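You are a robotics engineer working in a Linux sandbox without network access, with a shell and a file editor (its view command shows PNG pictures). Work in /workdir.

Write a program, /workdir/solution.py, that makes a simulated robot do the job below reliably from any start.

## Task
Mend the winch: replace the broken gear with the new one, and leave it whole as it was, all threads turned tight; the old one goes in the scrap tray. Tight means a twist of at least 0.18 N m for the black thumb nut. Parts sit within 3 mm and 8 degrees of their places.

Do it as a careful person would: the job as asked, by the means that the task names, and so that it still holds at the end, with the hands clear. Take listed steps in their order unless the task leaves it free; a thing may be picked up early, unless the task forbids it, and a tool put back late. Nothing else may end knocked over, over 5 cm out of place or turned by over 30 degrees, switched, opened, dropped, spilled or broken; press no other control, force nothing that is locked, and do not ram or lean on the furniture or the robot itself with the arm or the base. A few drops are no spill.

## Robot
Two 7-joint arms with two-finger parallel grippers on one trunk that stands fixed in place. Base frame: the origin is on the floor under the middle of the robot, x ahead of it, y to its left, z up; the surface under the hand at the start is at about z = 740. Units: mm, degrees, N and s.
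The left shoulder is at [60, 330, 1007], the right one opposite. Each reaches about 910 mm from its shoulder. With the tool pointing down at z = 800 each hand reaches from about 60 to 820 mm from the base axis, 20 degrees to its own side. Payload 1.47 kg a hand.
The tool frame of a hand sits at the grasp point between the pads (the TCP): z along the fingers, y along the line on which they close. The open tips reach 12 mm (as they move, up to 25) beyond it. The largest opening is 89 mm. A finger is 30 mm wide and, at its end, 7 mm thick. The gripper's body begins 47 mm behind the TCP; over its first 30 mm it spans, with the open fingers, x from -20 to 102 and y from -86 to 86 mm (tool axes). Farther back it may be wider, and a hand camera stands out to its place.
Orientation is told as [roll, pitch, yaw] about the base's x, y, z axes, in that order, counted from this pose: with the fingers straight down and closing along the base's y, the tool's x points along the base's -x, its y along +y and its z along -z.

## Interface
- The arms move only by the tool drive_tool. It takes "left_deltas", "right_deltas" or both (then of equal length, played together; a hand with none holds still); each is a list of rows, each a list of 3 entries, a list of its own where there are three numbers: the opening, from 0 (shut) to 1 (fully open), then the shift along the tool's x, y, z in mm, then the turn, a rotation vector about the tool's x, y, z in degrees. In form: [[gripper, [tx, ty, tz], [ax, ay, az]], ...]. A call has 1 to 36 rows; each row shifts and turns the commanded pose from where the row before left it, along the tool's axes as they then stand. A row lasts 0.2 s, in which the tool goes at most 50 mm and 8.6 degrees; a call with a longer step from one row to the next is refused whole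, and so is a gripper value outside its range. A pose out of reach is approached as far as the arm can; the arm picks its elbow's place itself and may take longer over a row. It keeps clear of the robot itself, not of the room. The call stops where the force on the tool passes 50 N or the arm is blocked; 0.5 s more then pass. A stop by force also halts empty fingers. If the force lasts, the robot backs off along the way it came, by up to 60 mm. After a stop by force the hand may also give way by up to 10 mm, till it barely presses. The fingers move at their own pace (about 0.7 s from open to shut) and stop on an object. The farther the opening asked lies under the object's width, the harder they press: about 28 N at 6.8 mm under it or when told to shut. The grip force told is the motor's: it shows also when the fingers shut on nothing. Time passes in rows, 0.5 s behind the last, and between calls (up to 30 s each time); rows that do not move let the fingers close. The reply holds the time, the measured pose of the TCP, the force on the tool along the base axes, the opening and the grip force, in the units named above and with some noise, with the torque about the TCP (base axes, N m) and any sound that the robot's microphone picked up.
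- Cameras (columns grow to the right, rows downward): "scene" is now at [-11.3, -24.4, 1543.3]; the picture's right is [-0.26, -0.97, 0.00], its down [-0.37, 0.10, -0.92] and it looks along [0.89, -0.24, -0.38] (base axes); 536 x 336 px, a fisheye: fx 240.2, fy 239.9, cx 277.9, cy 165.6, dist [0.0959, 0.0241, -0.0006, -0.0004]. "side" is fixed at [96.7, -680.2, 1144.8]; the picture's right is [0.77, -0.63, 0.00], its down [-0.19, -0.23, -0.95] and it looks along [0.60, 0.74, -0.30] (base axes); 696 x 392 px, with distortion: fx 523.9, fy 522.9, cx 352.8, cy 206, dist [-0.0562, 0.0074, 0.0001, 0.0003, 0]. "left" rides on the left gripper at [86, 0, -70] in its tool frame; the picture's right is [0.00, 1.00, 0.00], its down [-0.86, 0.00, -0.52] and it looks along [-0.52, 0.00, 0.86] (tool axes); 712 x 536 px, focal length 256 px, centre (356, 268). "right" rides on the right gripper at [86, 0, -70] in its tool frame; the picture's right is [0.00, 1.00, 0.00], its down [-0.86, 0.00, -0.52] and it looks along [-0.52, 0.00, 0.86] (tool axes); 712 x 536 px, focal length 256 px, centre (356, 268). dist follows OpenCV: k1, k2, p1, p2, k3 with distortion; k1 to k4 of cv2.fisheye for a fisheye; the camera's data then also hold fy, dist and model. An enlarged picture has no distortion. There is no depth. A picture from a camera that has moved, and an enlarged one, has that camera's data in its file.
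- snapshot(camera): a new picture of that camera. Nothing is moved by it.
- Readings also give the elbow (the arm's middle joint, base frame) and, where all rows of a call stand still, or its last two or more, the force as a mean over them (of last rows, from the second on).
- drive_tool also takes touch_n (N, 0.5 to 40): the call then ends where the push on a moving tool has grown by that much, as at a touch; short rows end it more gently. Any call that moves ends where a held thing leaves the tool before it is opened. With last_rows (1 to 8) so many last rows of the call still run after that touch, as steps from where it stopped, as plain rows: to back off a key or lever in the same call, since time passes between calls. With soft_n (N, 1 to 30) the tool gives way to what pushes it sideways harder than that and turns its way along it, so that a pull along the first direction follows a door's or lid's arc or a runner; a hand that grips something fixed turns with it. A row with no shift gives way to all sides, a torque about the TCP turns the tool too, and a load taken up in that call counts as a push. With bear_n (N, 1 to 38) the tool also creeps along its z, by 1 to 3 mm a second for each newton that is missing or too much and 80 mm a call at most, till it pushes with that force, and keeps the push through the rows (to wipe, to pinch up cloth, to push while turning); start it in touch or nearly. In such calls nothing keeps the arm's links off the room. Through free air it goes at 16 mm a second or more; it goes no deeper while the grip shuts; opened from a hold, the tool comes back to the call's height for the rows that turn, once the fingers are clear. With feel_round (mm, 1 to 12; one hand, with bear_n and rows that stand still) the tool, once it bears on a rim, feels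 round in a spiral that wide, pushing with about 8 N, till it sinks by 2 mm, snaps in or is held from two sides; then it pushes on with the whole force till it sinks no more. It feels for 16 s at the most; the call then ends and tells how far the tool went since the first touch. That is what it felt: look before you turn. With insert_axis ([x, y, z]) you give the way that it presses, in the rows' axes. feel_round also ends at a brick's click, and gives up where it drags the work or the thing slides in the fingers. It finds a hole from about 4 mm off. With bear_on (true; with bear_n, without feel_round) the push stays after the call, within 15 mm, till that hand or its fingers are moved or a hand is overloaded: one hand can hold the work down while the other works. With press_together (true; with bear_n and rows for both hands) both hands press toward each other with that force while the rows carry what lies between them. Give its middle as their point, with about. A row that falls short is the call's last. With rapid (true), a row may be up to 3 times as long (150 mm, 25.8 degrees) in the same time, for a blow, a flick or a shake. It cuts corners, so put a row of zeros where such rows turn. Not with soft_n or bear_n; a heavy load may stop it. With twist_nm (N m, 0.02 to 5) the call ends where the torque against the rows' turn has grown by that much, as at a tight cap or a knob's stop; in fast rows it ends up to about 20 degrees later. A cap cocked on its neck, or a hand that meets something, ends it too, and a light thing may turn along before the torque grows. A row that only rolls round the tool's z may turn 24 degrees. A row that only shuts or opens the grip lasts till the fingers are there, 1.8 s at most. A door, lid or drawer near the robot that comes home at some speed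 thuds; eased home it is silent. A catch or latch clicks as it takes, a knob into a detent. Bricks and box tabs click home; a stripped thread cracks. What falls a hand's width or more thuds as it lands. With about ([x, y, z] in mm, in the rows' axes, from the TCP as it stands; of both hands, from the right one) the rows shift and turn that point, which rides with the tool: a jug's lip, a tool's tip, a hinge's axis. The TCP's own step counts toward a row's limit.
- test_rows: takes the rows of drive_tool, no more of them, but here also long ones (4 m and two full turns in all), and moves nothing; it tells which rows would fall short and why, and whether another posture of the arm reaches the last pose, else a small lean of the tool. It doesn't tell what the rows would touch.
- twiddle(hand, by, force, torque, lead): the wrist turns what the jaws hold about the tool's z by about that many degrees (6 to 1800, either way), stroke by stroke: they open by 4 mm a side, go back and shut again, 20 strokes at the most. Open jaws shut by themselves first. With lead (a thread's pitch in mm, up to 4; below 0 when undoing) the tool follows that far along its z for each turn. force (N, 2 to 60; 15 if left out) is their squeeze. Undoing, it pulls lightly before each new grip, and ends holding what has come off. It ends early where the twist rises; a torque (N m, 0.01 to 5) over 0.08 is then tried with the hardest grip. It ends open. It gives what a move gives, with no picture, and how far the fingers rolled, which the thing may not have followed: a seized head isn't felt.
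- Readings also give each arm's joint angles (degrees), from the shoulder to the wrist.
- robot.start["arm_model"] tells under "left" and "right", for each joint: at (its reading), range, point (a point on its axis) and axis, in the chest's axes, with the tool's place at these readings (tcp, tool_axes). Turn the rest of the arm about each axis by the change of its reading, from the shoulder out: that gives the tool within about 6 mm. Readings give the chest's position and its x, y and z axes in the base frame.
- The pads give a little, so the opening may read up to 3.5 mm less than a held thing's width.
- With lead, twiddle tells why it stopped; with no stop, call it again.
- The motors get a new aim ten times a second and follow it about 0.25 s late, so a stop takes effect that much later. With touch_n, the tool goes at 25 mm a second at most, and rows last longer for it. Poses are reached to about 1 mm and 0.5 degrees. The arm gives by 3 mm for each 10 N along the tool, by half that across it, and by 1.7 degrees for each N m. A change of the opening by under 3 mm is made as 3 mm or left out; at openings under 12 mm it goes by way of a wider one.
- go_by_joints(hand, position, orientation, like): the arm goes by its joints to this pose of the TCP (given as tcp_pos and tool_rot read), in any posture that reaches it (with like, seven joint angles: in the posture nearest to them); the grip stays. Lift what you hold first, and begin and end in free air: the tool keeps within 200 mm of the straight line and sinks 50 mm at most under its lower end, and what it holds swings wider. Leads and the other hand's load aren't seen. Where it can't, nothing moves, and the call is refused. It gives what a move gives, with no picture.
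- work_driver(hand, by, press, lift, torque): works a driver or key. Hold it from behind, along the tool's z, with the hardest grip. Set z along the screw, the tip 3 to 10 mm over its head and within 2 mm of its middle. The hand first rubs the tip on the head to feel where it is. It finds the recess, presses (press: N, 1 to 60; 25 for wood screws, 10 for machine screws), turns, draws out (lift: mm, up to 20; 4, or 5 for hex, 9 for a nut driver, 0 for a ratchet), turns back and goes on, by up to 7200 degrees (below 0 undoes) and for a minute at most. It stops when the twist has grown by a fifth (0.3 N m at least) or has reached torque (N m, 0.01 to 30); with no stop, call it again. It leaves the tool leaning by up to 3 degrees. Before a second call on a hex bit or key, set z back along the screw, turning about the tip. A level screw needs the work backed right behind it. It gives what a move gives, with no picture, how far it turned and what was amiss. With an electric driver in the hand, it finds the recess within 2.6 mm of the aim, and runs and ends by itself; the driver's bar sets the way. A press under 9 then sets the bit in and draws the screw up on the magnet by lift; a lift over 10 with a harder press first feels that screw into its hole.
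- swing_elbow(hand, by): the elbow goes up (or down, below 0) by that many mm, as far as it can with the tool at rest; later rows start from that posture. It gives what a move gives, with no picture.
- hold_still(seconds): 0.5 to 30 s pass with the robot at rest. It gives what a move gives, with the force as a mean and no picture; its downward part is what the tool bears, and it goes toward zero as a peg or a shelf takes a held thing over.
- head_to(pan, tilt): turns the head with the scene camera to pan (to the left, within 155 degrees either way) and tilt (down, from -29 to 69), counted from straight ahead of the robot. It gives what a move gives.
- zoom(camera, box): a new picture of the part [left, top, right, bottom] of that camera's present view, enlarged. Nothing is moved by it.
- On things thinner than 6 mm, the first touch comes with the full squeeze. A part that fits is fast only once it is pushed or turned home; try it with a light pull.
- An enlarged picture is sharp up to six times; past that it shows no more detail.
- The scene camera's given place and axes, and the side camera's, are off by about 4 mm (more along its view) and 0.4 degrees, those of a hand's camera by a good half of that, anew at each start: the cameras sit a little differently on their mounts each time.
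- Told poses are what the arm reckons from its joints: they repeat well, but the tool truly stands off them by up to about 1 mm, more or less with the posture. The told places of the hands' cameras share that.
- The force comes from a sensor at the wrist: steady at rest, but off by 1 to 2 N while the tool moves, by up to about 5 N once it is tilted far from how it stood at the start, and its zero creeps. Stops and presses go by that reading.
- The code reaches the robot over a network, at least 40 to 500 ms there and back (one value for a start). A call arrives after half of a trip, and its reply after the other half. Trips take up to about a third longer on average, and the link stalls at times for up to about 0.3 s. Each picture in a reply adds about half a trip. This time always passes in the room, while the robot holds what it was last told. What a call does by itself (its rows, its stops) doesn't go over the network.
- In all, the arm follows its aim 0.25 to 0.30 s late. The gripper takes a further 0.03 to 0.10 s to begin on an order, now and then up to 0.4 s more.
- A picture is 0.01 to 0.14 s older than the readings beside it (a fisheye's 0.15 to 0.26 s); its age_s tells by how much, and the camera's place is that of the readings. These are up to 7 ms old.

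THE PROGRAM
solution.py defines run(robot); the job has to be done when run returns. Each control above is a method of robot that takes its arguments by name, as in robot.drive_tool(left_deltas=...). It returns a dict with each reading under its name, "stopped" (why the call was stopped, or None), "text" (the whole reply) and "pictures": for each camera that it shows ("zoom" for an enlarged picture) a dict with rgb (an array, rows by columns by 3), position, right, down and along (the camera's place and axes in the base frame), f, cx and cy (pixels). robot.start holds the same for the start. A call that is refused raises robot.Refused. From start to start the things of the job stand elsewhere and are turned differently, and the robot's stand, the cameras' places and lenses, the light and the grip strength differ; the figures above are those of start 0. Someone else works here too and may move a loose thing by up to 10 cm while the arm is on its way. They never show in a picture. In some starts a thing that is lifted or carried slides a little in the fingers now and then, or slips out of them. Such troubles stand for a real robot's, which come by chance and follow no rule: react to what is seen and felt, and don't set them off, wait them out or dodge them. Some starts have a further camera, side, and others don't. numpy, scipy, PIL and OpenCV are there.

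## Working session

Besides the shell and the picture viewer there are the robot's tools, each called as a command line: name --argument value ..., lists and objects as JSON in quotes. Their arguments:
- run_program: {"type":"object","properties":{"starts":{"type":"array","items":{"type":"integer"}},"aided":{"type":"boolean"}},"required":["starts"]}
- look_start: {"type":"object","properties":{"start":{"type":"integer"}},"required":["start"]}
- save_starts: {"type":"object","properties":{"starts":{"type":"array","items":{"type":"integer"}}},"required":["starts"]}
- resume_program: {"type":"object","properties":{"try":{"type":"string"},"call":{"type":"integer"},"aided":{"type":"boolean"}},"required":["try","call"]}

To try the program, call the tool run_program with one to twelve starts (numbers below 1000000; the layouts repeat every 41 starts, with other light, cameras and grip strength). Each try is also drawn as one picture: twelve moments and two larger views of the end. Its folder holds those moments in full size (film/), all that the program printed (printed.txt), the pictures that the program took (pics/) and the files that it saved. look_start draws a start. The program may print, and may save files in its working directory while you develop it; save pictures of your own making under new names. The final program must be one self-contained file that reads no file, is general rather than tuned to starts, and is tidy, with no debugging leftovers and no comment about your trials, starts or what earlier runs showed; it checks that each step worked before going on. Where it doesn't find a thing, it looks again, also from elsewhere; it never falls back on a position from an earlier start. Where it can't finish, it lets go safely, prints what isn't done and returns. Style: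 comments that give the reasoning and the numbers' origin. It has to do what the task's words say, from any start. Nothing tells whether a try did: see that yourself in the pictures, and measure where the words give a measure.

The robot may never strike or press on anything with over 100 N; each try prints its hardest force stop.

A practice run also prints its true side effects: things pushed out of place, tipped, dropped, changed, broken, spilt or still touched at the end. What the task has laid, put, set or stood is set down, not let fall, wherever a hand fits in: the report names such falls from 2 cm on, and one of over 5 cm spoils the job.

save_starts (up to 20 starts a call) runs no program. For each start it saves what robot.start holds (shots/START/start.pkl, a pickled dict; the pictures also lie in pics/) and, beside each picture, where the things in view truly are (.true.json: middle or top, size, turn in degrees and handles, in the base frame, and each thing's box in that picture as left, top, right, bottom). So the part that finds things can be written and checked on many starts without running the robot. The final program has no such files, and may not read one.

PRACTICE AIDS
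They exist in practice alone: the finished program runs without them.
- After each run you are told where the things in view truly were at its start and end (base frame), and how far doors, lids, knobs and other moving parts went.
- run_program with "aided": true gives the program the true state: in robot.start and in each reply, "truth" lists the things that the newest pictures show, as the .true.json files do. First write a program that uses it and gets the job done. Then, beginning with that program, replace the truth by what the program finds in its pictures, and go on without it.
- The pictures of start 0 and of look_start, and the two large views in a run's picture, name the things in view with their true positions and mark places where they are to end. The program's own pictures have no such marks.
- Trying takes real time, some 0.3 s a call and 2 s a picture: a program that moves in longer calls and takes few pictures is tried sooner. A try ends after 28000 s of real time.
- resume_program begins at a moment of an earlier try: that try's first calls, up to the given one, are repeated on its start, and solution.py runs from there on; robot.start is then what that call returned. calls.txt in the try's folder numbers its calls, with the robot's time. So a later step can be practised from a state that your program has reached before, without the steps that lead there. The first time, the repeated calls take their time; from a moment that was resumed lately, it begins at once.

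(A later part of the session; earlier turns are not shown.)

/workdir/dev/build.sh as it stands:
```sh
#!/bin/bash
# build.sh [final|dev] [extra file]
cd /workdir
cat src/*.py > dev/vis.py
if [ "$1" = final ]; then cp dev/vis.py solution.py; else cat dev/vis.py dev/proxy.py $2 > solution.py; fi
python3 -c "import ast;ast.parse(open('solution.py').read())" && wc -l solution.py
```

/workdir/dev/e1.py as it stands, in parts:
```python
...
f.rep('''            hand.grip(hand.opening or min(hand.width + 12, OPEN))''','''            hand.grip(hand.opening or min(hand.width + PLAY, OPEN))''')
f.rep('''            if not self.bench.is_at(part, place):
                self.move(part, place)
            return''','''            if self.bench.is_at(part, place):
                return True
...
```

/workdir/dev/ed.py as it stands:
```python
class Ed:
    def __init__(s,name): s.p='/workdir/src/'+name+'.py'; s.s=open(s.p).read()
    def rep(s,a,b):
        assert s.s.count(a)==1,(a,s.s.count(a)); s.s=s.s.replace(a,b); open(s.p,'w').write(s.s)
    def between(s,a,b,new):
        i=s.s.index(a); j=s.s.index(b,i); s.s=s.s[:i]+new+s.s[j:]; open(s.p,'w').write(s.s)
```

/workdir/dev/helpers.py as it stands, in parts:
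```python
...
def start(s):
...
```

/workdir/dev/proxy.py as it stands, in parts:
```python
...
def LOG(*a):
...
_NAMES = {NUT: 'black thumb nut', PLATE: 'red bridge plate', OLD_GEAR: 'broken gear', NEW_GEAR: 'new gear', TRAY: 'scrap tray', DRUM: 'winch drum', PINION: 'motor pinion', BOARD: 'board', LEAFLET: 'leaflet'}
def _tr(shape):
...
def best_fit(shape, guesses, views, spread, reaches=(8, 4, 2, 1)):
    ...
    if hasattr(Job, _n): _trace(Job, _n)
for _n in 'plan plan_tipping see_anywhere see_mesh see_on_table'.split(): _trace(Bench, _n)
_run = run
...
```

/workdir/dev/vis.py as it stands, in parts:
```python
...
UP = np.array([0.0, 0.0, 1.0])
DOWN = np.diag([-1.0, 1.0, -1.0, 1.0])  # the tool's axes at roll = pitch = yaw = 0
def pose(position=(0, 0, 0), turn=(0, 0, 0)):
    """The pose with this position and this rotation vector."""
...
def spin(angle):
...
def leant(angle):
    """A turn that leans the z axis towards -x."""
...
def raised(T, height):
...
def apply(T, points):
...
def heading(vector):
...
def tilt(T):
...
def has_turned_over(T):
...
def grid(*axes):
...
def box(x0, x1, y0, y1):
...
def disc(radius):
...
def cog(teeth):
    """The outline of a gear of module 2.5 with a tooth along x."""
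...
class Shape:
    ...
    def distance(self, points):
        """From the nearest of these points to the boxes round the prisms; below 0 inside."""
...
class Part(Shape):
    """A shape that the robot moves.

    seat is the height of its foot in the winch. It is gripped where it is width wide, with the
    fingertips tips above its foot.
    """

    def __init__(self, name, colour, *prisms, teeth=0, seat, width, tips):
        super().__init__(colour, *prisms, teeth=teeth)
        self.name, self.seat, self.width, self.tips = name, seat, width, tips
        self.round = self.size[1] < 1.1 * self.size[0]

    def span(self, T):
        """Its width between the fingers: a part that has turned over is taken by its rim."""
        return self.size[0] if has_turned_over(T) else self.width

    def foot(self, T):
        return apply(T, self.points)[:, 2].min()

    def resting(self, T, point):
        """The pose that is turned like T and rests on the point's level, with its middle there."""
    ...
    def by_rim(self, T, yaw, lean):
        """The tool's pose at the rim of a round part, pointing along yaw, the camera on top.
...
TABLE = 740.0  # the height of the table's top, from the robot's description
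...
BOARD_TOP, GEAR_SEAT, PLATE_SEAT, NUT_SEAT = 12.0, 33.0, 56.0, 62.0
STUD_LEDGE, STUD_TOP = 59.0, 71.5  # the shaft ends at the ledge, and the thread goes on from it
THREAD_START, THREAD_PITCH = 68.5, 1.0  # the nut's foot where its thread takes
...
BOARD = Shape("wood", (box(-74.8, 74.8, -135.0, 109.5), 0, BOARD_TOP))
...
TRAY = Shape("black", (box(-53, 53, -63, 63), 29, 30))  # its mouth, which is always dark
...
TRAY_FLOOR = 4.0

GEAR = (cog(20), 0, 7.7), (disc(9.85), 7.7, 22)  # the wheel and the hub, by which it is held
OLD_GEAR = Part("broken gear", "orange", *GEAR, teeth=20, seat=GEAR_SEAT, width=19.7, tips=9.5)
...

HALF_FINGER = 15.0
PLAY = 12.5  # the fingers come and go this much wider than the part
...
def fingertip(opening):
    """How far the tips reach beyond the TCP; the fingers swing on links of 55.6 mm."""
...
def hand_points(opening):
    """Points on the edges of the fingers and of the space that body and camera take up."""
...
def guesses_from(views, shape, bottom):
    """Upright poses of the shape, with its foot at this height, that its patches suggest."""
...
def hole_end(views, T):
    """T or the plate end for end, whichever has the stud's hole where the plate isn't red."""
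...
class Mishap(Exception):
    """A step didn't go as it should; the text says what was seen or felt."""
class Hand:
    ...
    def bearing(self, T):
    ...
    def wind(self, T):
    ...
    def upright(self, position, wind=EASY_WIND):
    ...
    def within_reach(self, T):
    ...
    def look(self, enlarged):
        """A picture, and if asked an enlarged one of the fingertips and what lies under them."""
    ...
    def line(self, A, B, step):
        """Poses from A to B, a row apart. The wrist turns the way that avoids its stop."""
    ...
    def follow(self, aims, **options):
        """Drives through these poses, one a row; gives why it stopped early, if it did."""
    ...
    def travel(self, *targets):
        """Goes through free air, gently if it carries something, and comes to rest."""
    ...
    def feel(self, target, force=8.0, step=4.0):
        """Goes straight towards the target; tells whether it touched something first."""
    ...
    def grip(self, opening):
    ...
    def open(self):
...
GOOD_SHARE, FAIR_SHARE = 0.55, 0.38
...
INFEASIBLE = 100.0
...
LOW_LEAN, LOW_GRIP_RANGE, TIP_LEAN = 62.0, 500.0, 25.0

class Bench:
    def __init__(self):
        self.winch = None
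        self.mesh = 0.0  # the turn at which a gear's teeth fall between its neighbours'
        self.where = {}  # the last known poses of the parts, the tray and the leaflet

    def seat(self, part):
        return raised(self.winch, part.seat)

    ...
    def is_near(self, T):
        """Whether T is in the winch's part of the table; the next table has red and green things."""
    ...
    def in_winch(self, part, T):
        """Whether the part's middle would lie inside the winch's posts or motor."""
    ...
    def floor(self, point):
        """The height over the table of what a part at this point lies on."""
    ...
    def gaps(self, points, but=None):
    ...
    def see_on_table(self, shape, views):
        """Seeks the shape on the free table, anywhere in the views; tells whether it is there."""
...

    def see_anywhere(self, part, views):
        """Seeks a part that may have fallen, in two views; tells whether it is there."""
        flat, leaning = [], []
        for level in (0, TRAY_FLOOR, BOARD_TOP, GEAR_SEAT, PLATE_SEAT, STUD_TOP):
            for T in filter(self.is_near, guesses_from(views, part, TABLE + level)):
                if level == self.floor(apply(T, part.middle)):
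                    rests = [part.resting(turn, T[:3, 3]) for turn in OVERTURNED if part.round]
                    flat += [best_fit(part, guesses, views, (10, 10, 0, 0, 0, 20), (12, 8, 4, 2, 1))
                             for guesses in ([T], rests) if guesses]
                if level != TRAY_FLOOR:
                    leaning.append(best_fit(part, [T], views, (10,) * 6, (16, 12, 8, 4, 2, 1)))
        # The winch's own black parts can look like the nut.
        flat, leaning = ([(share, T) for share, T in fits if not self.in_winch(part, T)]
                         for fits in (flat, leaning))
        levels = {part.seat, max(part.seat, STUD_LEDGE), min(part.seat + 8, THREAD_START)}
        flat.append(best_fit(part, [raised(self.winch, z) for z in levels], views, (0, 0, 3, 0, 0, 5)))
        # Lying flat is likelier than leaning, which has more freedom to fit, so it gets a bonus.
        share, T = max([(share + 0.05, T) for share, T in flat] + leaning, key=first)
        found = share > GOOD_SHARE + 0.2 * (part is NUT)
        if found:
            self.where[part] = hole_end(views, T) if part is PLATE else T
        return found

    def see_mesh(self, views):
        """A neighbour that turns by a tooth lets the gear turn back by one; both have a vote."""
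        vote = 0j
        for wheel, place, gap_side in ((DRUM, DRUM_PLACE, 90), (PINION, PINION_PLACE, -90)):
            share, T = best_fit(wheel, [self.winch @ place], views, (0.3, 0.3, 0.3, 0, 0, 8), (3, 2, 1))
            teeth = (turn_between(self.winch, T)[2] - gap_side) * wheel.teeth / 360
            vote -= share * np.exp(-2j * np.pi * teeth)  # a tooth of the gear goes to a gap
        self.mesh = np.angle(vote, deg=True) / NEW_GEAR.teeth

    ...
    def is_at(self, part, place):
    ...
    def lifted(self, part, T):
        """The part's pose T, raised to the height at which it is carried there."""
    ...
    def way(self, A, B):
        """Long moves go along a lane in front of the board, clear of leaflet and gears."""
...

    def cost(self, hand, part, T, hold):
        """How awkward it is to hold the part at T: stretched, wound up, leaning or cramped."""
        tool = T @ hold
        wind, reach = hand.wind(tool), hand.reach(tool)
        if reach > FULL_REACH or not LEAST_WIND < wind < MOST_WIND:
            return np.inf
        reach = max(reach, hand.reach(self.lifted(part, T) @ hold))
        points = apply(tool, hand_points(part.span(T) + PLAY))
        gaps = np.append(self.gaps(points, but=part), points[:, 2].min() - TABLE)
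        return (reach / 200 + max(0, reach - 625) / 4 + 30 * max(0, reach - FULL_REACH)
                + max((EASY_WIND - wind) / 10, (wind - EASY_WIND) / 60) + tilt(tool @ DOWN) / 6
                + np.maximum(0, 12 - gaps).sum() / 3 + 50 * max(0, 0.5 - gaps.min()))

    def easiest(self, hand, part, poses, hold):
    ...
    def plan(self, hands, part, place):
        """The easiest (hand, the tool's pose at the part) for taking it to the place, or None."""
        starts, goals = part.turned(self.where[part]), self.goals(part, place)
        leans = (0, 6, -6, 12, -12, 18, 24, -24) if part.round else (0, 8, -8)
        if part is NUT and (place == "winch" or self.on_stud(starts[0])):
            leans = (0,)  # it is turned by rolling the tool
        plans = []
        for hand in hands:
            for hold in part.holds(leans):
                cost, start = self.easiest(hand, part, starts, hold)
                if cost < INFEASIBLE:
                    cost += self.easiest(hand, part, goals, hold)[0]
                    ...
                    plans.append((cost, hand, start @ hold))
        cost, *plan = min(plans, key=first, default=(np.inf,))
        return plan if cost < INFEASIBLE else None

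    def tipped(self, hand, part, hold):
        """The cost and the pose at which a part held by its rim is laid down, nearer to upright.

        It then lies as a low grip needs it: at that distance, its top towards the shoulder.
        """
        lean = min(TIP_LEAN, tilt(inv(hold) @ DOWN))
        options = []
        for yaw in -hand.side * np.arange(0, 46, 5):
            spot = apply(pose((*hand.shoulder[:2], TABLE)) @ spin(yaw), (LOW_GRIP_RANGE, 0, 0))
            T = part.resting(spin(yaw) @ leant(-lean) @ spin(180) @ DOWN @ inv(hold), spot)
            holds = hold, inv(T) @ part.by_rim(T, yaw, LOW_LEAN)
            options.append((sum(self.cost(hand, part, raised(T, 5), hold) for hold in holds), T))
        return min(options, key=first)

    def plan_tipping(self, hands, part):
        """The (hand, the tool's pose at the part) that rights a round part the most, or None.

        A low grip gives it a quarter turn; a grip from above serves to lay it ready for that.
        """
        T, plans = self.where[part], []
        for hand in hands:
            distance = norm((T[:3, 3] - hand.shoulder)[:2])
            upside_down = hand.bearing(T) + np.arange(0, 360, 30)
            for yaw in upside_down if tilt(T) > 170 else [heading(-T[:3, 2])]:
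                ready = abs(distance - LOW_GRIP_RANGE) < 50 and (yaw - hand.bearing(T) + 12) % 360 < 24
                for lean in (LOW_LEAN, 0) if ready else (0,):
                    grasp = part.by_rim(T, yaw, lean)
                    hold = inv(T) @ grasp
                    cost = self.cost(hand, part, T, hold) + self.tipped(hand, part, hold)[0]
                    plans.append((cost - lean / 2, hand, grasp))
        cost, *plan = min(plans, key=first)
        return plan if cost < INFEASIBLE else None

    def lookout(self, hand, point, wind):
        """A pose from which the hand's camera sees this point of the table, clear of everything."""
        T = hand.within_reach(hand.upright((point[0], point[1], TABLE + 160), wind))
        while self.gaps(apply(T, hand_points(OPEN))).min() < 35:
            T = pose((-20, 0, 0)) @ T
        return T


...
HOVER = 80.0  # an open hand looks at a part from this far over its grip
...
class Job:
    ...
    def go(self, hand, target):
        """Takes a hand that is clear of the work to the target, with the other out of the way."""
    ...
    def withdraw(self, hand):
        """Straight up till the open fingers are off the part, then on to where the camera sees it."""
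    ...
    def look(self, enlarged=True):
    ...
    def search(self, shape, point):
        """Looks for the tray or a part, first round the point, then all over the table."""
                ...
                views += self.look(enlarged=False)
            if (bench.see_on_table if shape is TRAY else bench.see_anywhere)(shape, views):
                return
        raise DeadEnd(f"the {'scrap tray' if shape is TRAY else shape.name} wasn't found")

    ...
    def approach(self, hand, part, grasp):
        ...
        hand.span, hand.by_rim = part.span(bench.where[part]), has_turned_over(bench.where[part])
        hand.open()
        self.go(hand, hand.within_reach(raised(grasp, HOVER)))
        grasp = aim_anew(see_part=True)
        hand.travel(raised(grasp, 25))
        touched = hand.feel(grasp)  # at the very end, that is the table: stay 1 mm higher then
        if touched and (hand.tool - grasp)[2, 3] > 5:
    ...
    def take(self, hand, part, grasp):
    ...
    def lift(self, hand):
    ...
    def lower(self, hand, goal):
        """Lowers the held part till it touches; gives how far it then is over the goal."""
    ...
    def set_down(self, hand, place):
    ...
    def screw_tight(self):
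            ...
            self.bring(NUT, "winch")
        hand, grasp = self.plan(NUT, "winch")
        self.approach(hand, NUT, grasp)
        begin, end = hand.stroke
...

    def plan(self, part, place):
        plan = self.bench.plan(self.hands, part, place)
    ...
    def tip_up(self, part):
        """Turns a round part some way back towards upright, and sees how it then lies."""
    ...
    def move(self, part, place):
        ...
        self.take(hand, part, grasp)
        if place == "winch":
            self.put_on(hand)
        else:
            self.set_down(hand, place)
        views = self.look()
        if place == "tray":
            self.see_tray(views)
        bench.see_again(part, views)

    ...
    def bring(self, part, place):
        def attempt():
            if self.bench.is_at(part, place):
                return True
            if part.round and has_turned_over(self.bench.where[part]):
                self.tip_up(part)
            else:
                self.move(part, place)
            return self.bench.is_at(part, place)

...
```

```bash
cd /workdir/dev && cat > e2.py <<'E'
from ed import Ed
k=Ed('b_kit')
k.rep('''    fingertips tips above its foot.
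    """

    def __init__(self, name, colour, *prisms, teeth=0, seat, width, tips):
        super().__init__(colour, *prisms, teeth=teeth)
        self.name, self.seat, self.width, self.tips = name, seat, width, tips
''','''    fingertips tips above its foot. rests are the tilts at which it can lie turned over.
    """

    def __init__(self, name, colour, *prisms, teeth=0, seat, width, tips, rests=()):
        super().__init__(colour, *prisms, teeth=teeth)
        self.name, self.seat, self.width, self.tips, self.rests = name, seat, width, tips, rests
''')
k.between('GEAR = (cog(20)','HALF_FINGER = ','''# A gear is a wheel and a hub, by which it is held. Turned over, it rests on both or on the hub.
OLD_GEAR, NEW_GEAR = (Part(name, colour, (cog(20), 0, 7.7), (disc(9.85), 7.7, 22), teeth=20,
                           seat=GEAR_SEAT, width=19.7, tips=9.5, rests=(141, 180))
                      for name, colour in (("broken gear", "orange"), ("new gear", "green")))
PLATE = Part("bridge plate", "red", (box(-14, 14, -115.8, 90.2), 0, 6),  # origin: the stud's hole
             seat=PLATE_SEAT, width=28, tips=0.7)
NUT = Part("thumb nut", "black", (disc(13.05), 3.8, 12.7), (disc(7), 0, 3.8),  # knob and collar
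           seat=NUT_SEAT, width=26, tips=2.5, rests=(90, 180))

''')
b=Ed('e_bench')
b.between('    def see_anywhere(self','    def see_mesh(self','''    def see_anywhere(self, part, views, point):
        """Seeks a part that may have fallen round the point, in two views; tells if it is there."""
        def guesses(level):
            return [T for T in guesses_from(views, part, TABLE + level)
                    if self.is_near(T) and norm((apply(T, part.middle) - point)[:2]) < 200]

        fits = []  # (a bonus for likely ways to lie, share, pose)
        for level in (0, TRAY_FLOOR, BOARD_TOP):
            for guess in guesses(level):
                if self.floor(apply(guess, part.middle)) != level:
                    continue
                for lean in (0, *part.rests):
                    starts = [part.resting(spin(yaw) @ leant(lean), guess[:3, 3]) if lean else guess
                              for yaw in range(0, 360, 45 if lean % 180 else 360)]
                    share, T = best_fit(part, starts, views, (10, 10, 4, 0, 0, 20), (12, 8, 4, 2, 1))
                    # The nut looks alike either way up, but its knob then stands 3.8 mm lower.
                    over = part.foot(T) - TABLE - level
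                    fits.append((0.15 - abs(over) / 20, share, raised(T, -over)))
        for level in (0, BOARD_TOP, GEAR_SEAT, PLATE_SEAT, STUD_TOP):  # leaning on something
            fits += [(0, *best_fit(part, [T], views, (10,) * 6, (16, 12, 8, 4, 2, 1)))
                     for T in guesses(level)]
        # The winch's own black parts can look like the nut.
        fits = [found for found in fits if not self.in_winch(part, found[2])]
        levels = {part.seat, max(part.seat, STUD_LEDGE), min(part.seat + 8, THREAD_START)}
        on_stud = [raised(self.winch, level) for level in levels]
        fits.append((0.05, *best_fit(part, on_stud, views, (0, 0, 3, 0, 0, 5))))
        _, share, T = max(fits, key=lambda found: found[0] + found[1])
        if share < GOOD_SHARE + 0.2 * (part is NUT):
            return False
        self.where[part] = hole_end(views, T) if part is PLATE else T
        return True

''')
b.rep('''    def cost(self, hand, part, T, hold):''','''    def cost(self, hand, part, T, hold, shut=False):''')
b.rep('hand_points(part.span(T) + PLAY)','hand_points(0 if shut else part.span(T) + PLAY)')
b.rep('''        starts, goals = part.turned''','''        if part.rests and has_turned_over(self.where[part]):
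            return self.plan_tipping(hands, part) if place == "table" else None
        starts, goals = part.turned''')
b.rep('''        cost, *plan = min(plans, key=first, default=(np.inf,))
        return plan if cost < INFEASIBLE else None
''','''        return cheapest(plans)
''')
b.rep('''class Bench:''','''def cheapest(plans):
    """The rest of the plan that begins with the least cost, or None if none is feasible."""
    cost, *plan = min(plans, key=first, default=(np.inf,))
    return plan if cost < INFEASIBLE else None


class Bench:''')
b.between('    def tipped(self','    def lookout(self','''    def tipped(self, hand, part, hold):
        """The cost and the pose at which a part held by its rim is laid down, nearer to upright.

        If it can, it then lies as a low grip needs it: at that range, its top to the shoulder.
        """
        top = inv(hold)[:, 2]  # in the tool's axes
        held = np.degrees(np.arccos(np.clip(-top[2], -1, 1)))
        # From under 70 degrees either part drops upright. Short of that it is laid on a rest.
        lean = min(held, TIP_LEAN)
        if held - lean > 70:
            lean = min(lean, max(held - rest for rest in part.rests if held - rest < lean + 5))
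        turn = leant(-lean) @ spin(180 * (top[0] < 0.1)) @ DOWN @ inv(hold)
        options = []
        for yaw, twist in grid(-hand.side * np.arange(0, 46, 5), (0, 60, -60)):
            spot = apply(pose((*hand.shoulder[:2], TABLE)) @ spin(yaw), (LOW_GRIP_RANGE, 0, 0))
            T = part.resting(spin(yaw + twist) @ turn, spot)
            holds = hold, inv(T) @ part.by_rim(T, yaw, LOW_LEAN)
            cost = sum(self.cost(hand, part, raised(T, 5), hold) for hold in holds)
            options.append((cost + abs(twist) / 3, T))
        return min(options, key=first)

    def plan_tipping(self, hands, part):
        """As plan, for the grip that does most to right a part that has turned over.

        A low grip gives it a quarter turn; a grip from above serves to lay it ready for that.
        """
        T, plans = self.where[part], []
        upside_down = tilt(T) > 170
        for hand in hands:
            yaw = hand.bearing(T) if upside_down else heading(-T[:3, 2])
            grips = [(yaw + turn, 0) for turn in range(0, 360, 45 if upside_down else 180)]
            if (abs(norm((T[:3, 3] - hand.shoulder)[:2]) - LOW_GRIP_RANGE) < 50
                    and (yaw - hand.bearing(T) + 12) % 360 < 24):
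                grips.append((yaw, LOW_LEAN))
            for yaw, lean in grips:
                hold = inv(T) @ part.by_rim(T, yaw, lean)
                cost = self.cost(hand, part, T, hold) + self.tipped(hand, part, hold)[0]
                plans.append((cost - lean / 2, hand, T @ hold))
        return cheapest(plans)

    def plan_drag(self, hands, part):
        """The (hand, pose of its shut fingers on the part, shift) that draws it free, or None."""
        T = self.where[part]
        points = apply(raised(T, 2), part.points[::5])

        def room(shift):
            return sum(np.minimum(self.gaps(points + s * shift, but=part), 20).sum() for s in (0.3, 1))

        shift = max((self.winch @ spin(yaw) @ (40, 0, 0, 0) for yaw in range(0, 360, 45)),
                    key=lambda shift: room(shift[:3]))[:3]
        top = apply(T, part.middle) + (part.size[2] / 2 + fingertip(0)) * UP
        tools = [(hand, hand.upright(top, wind)) for hand in hands for wind in range(40, 330, 15)]
        return cheapest([(self.cost(hand, part, T, inv(T) @ tool, shut=True), hand, tool, shift)
                         for hand, tool in tools])

''')
f=Ed('f_job')
f.rep('''            if (bench.see_on_table if shape is TRAY else bench.see_anywhere)(shape, views):
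                return
''','''            if bench.see_on_table(TRAY, views) if shape is TRAY else bench.see_anywhere(shape, views, point):
                return
''')
f.rep('''        hand.open()
        self.go(hand, hand.within_reach(raised(grasp, HOVER)))
''','''        hand.open()
        if hand.by_rim:  # the wrist is wound before it leans, or it would flip over
            self.go(hand, bench.lookout(hand, grasp[:3, 3], hand.wind(grasp)))
        self.go(hand, hand.within_reach(raised(grasp, HOVER)))
''')
f.between('    def plan(self, part, place):','        if place == "winch":\n            self.put_on','''    def drag(self, part):
        """Draws a part that the fingers can't get round into the open, by pressing on its top."""
        plan = self.bench.plan_drag(self.hands, part)
        if plan is None:
            raise Mishap(f"no hand can get at the {part.name}")
        hand, tool, shift = plan
        hand.grip(0)
        self.go(hand, hand.within_reach(raised(tool, HOVER)))
        hand.travel(raised(tool, 25))
        if hand.feel(raised(tool, -5), force=3, step=2.5):
            hand.follow(hand.line(hand.tool, pose(shift) @ hand.tool, 4), bear_n=4)
        self.withdraw(hand)
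        hand.open()
        self.search(part, tool[:3, 3])

    def move(self, part, place):
        """Takes the part to the place, or a step towards that, and looks at it there."""
        bench = self.bench
        # A part that lies awkwardly goes to the free table first, where any grip will do.
        plan = bench.plan(self.hands, part, place)
        if plan is None:
            plan, place = bench.plan(self.hands, part, "table"), "table"
        if plan is None:
            return self.drag(part)
        hand, grasp = plan
        self.take(hand, part, grasp)
''')
f.rep('''            self.set_down(hand, place)
        views = self.look()
''','''            self.set_down(hand, place)
        if hand.by_rim:
            return self.search(part, hand.tool[:3, 3])
        views = self.look()
''')
f.rep('''            if self.bench.is_at(part, place):
                return True
            if part.round and has_turned_over(self.bench.where[part]):
                self.tip_up(part)
            else:
                self.move(part, place)
''','''            if not self.bench.is_at(part, place):
                self.move(part, place)
''')
f.rep('''        hand, grasp = self.plan(NUT, "winch")
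''','''        plan = bench.plan(self.hands, NUT, "winch")
        if plan is None:
            raise Mishap("no hand can get at the thumb nut")
        hand, grasp = plan
''')
E
python3 e2.py && sed -i "s/'plan plan_tipping see_anywhere/'plan plan_drag see_anywhere/" proxy.py && cat > x_drop.py <<'E'
ATTEMPTS = 40
_rng = None; _budget = {}
_carry = Job.carry
def _drop_carry(self, hand, place):
    bench, part = self.bench, hand.held
    if _budget.get(part, 0) <= 0: return _carry(self, hand, place)
    self.lift(hand)
    other = place
    if place == "table" and not BOARD.distance(apply(inv(bench.winch), [hand.tool[:3, 3]]) * (1, 1, 0)) < 10:
        other = "winch"
    cost, goal = bench.easiest(hand, part, bench.goals(part, other), hand.hold)
    if cost > 100: return _carry(self, hand, place)
    _budget[part] -= 1
    aims = [hand.tool]
    for T in bench.way(hand.tool, bench.lifted(part, goal) @ hand.hold): aims += hand.line(aims[-1], T, 5)
    near = [T for T in aims if BOARD.distance(apply(inv(bench.winch) @ T @ inv(hand.hold), [part.middle]) * (1, 1, 0)) < 35] or aims
    at = near[_rng.integers(len(near))]
    self.go(hand, at)
    LOG('DROP', part.name, 'at', apply(inv(bench.winch) @ at @ inv(hand.hold), part.middle))
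    hand.held = None; hand.grip(part.width + 4); hand.grip(part.width + 4)
    hand.opening = 0
    raise Mishap('dropped on purpose')
Job.carry = _drop_carry
_search = Job.search
def _s(self, shape, point):
    _search(self, shape, point)
    T = self.bench.where[shape]
    LOG('FOUND', _NAMES[shape], apply(inv(self.bench.winch) @ T, shape.middle), 'abs', apply(T, shape.middle), 'tilt %.0f' % tilt(T), _tr(shape))
Job.search = _s
_is_at = Bench.is_at
def _ia(self, part, place):
    return _is_at(self, part, place) and not (place == "table" and _budget.get(part, 0) > 0)
Bench.is_at = _ia
_run0 = _run
def _run(robot):
    global _rng
    _rng = np.random.default_rng(int(robot.start['left_tcp_pos'][0] * 10) + SEED)
    _budget.update({NUT: 3, PLATE: 3, OLD_GEAR: 2, NEW_GEAR: 2})
    _run0(robot)
SEED = 0
E
./build.sh dev dev/x_drop.py
```

```text
1438 solution.py
```

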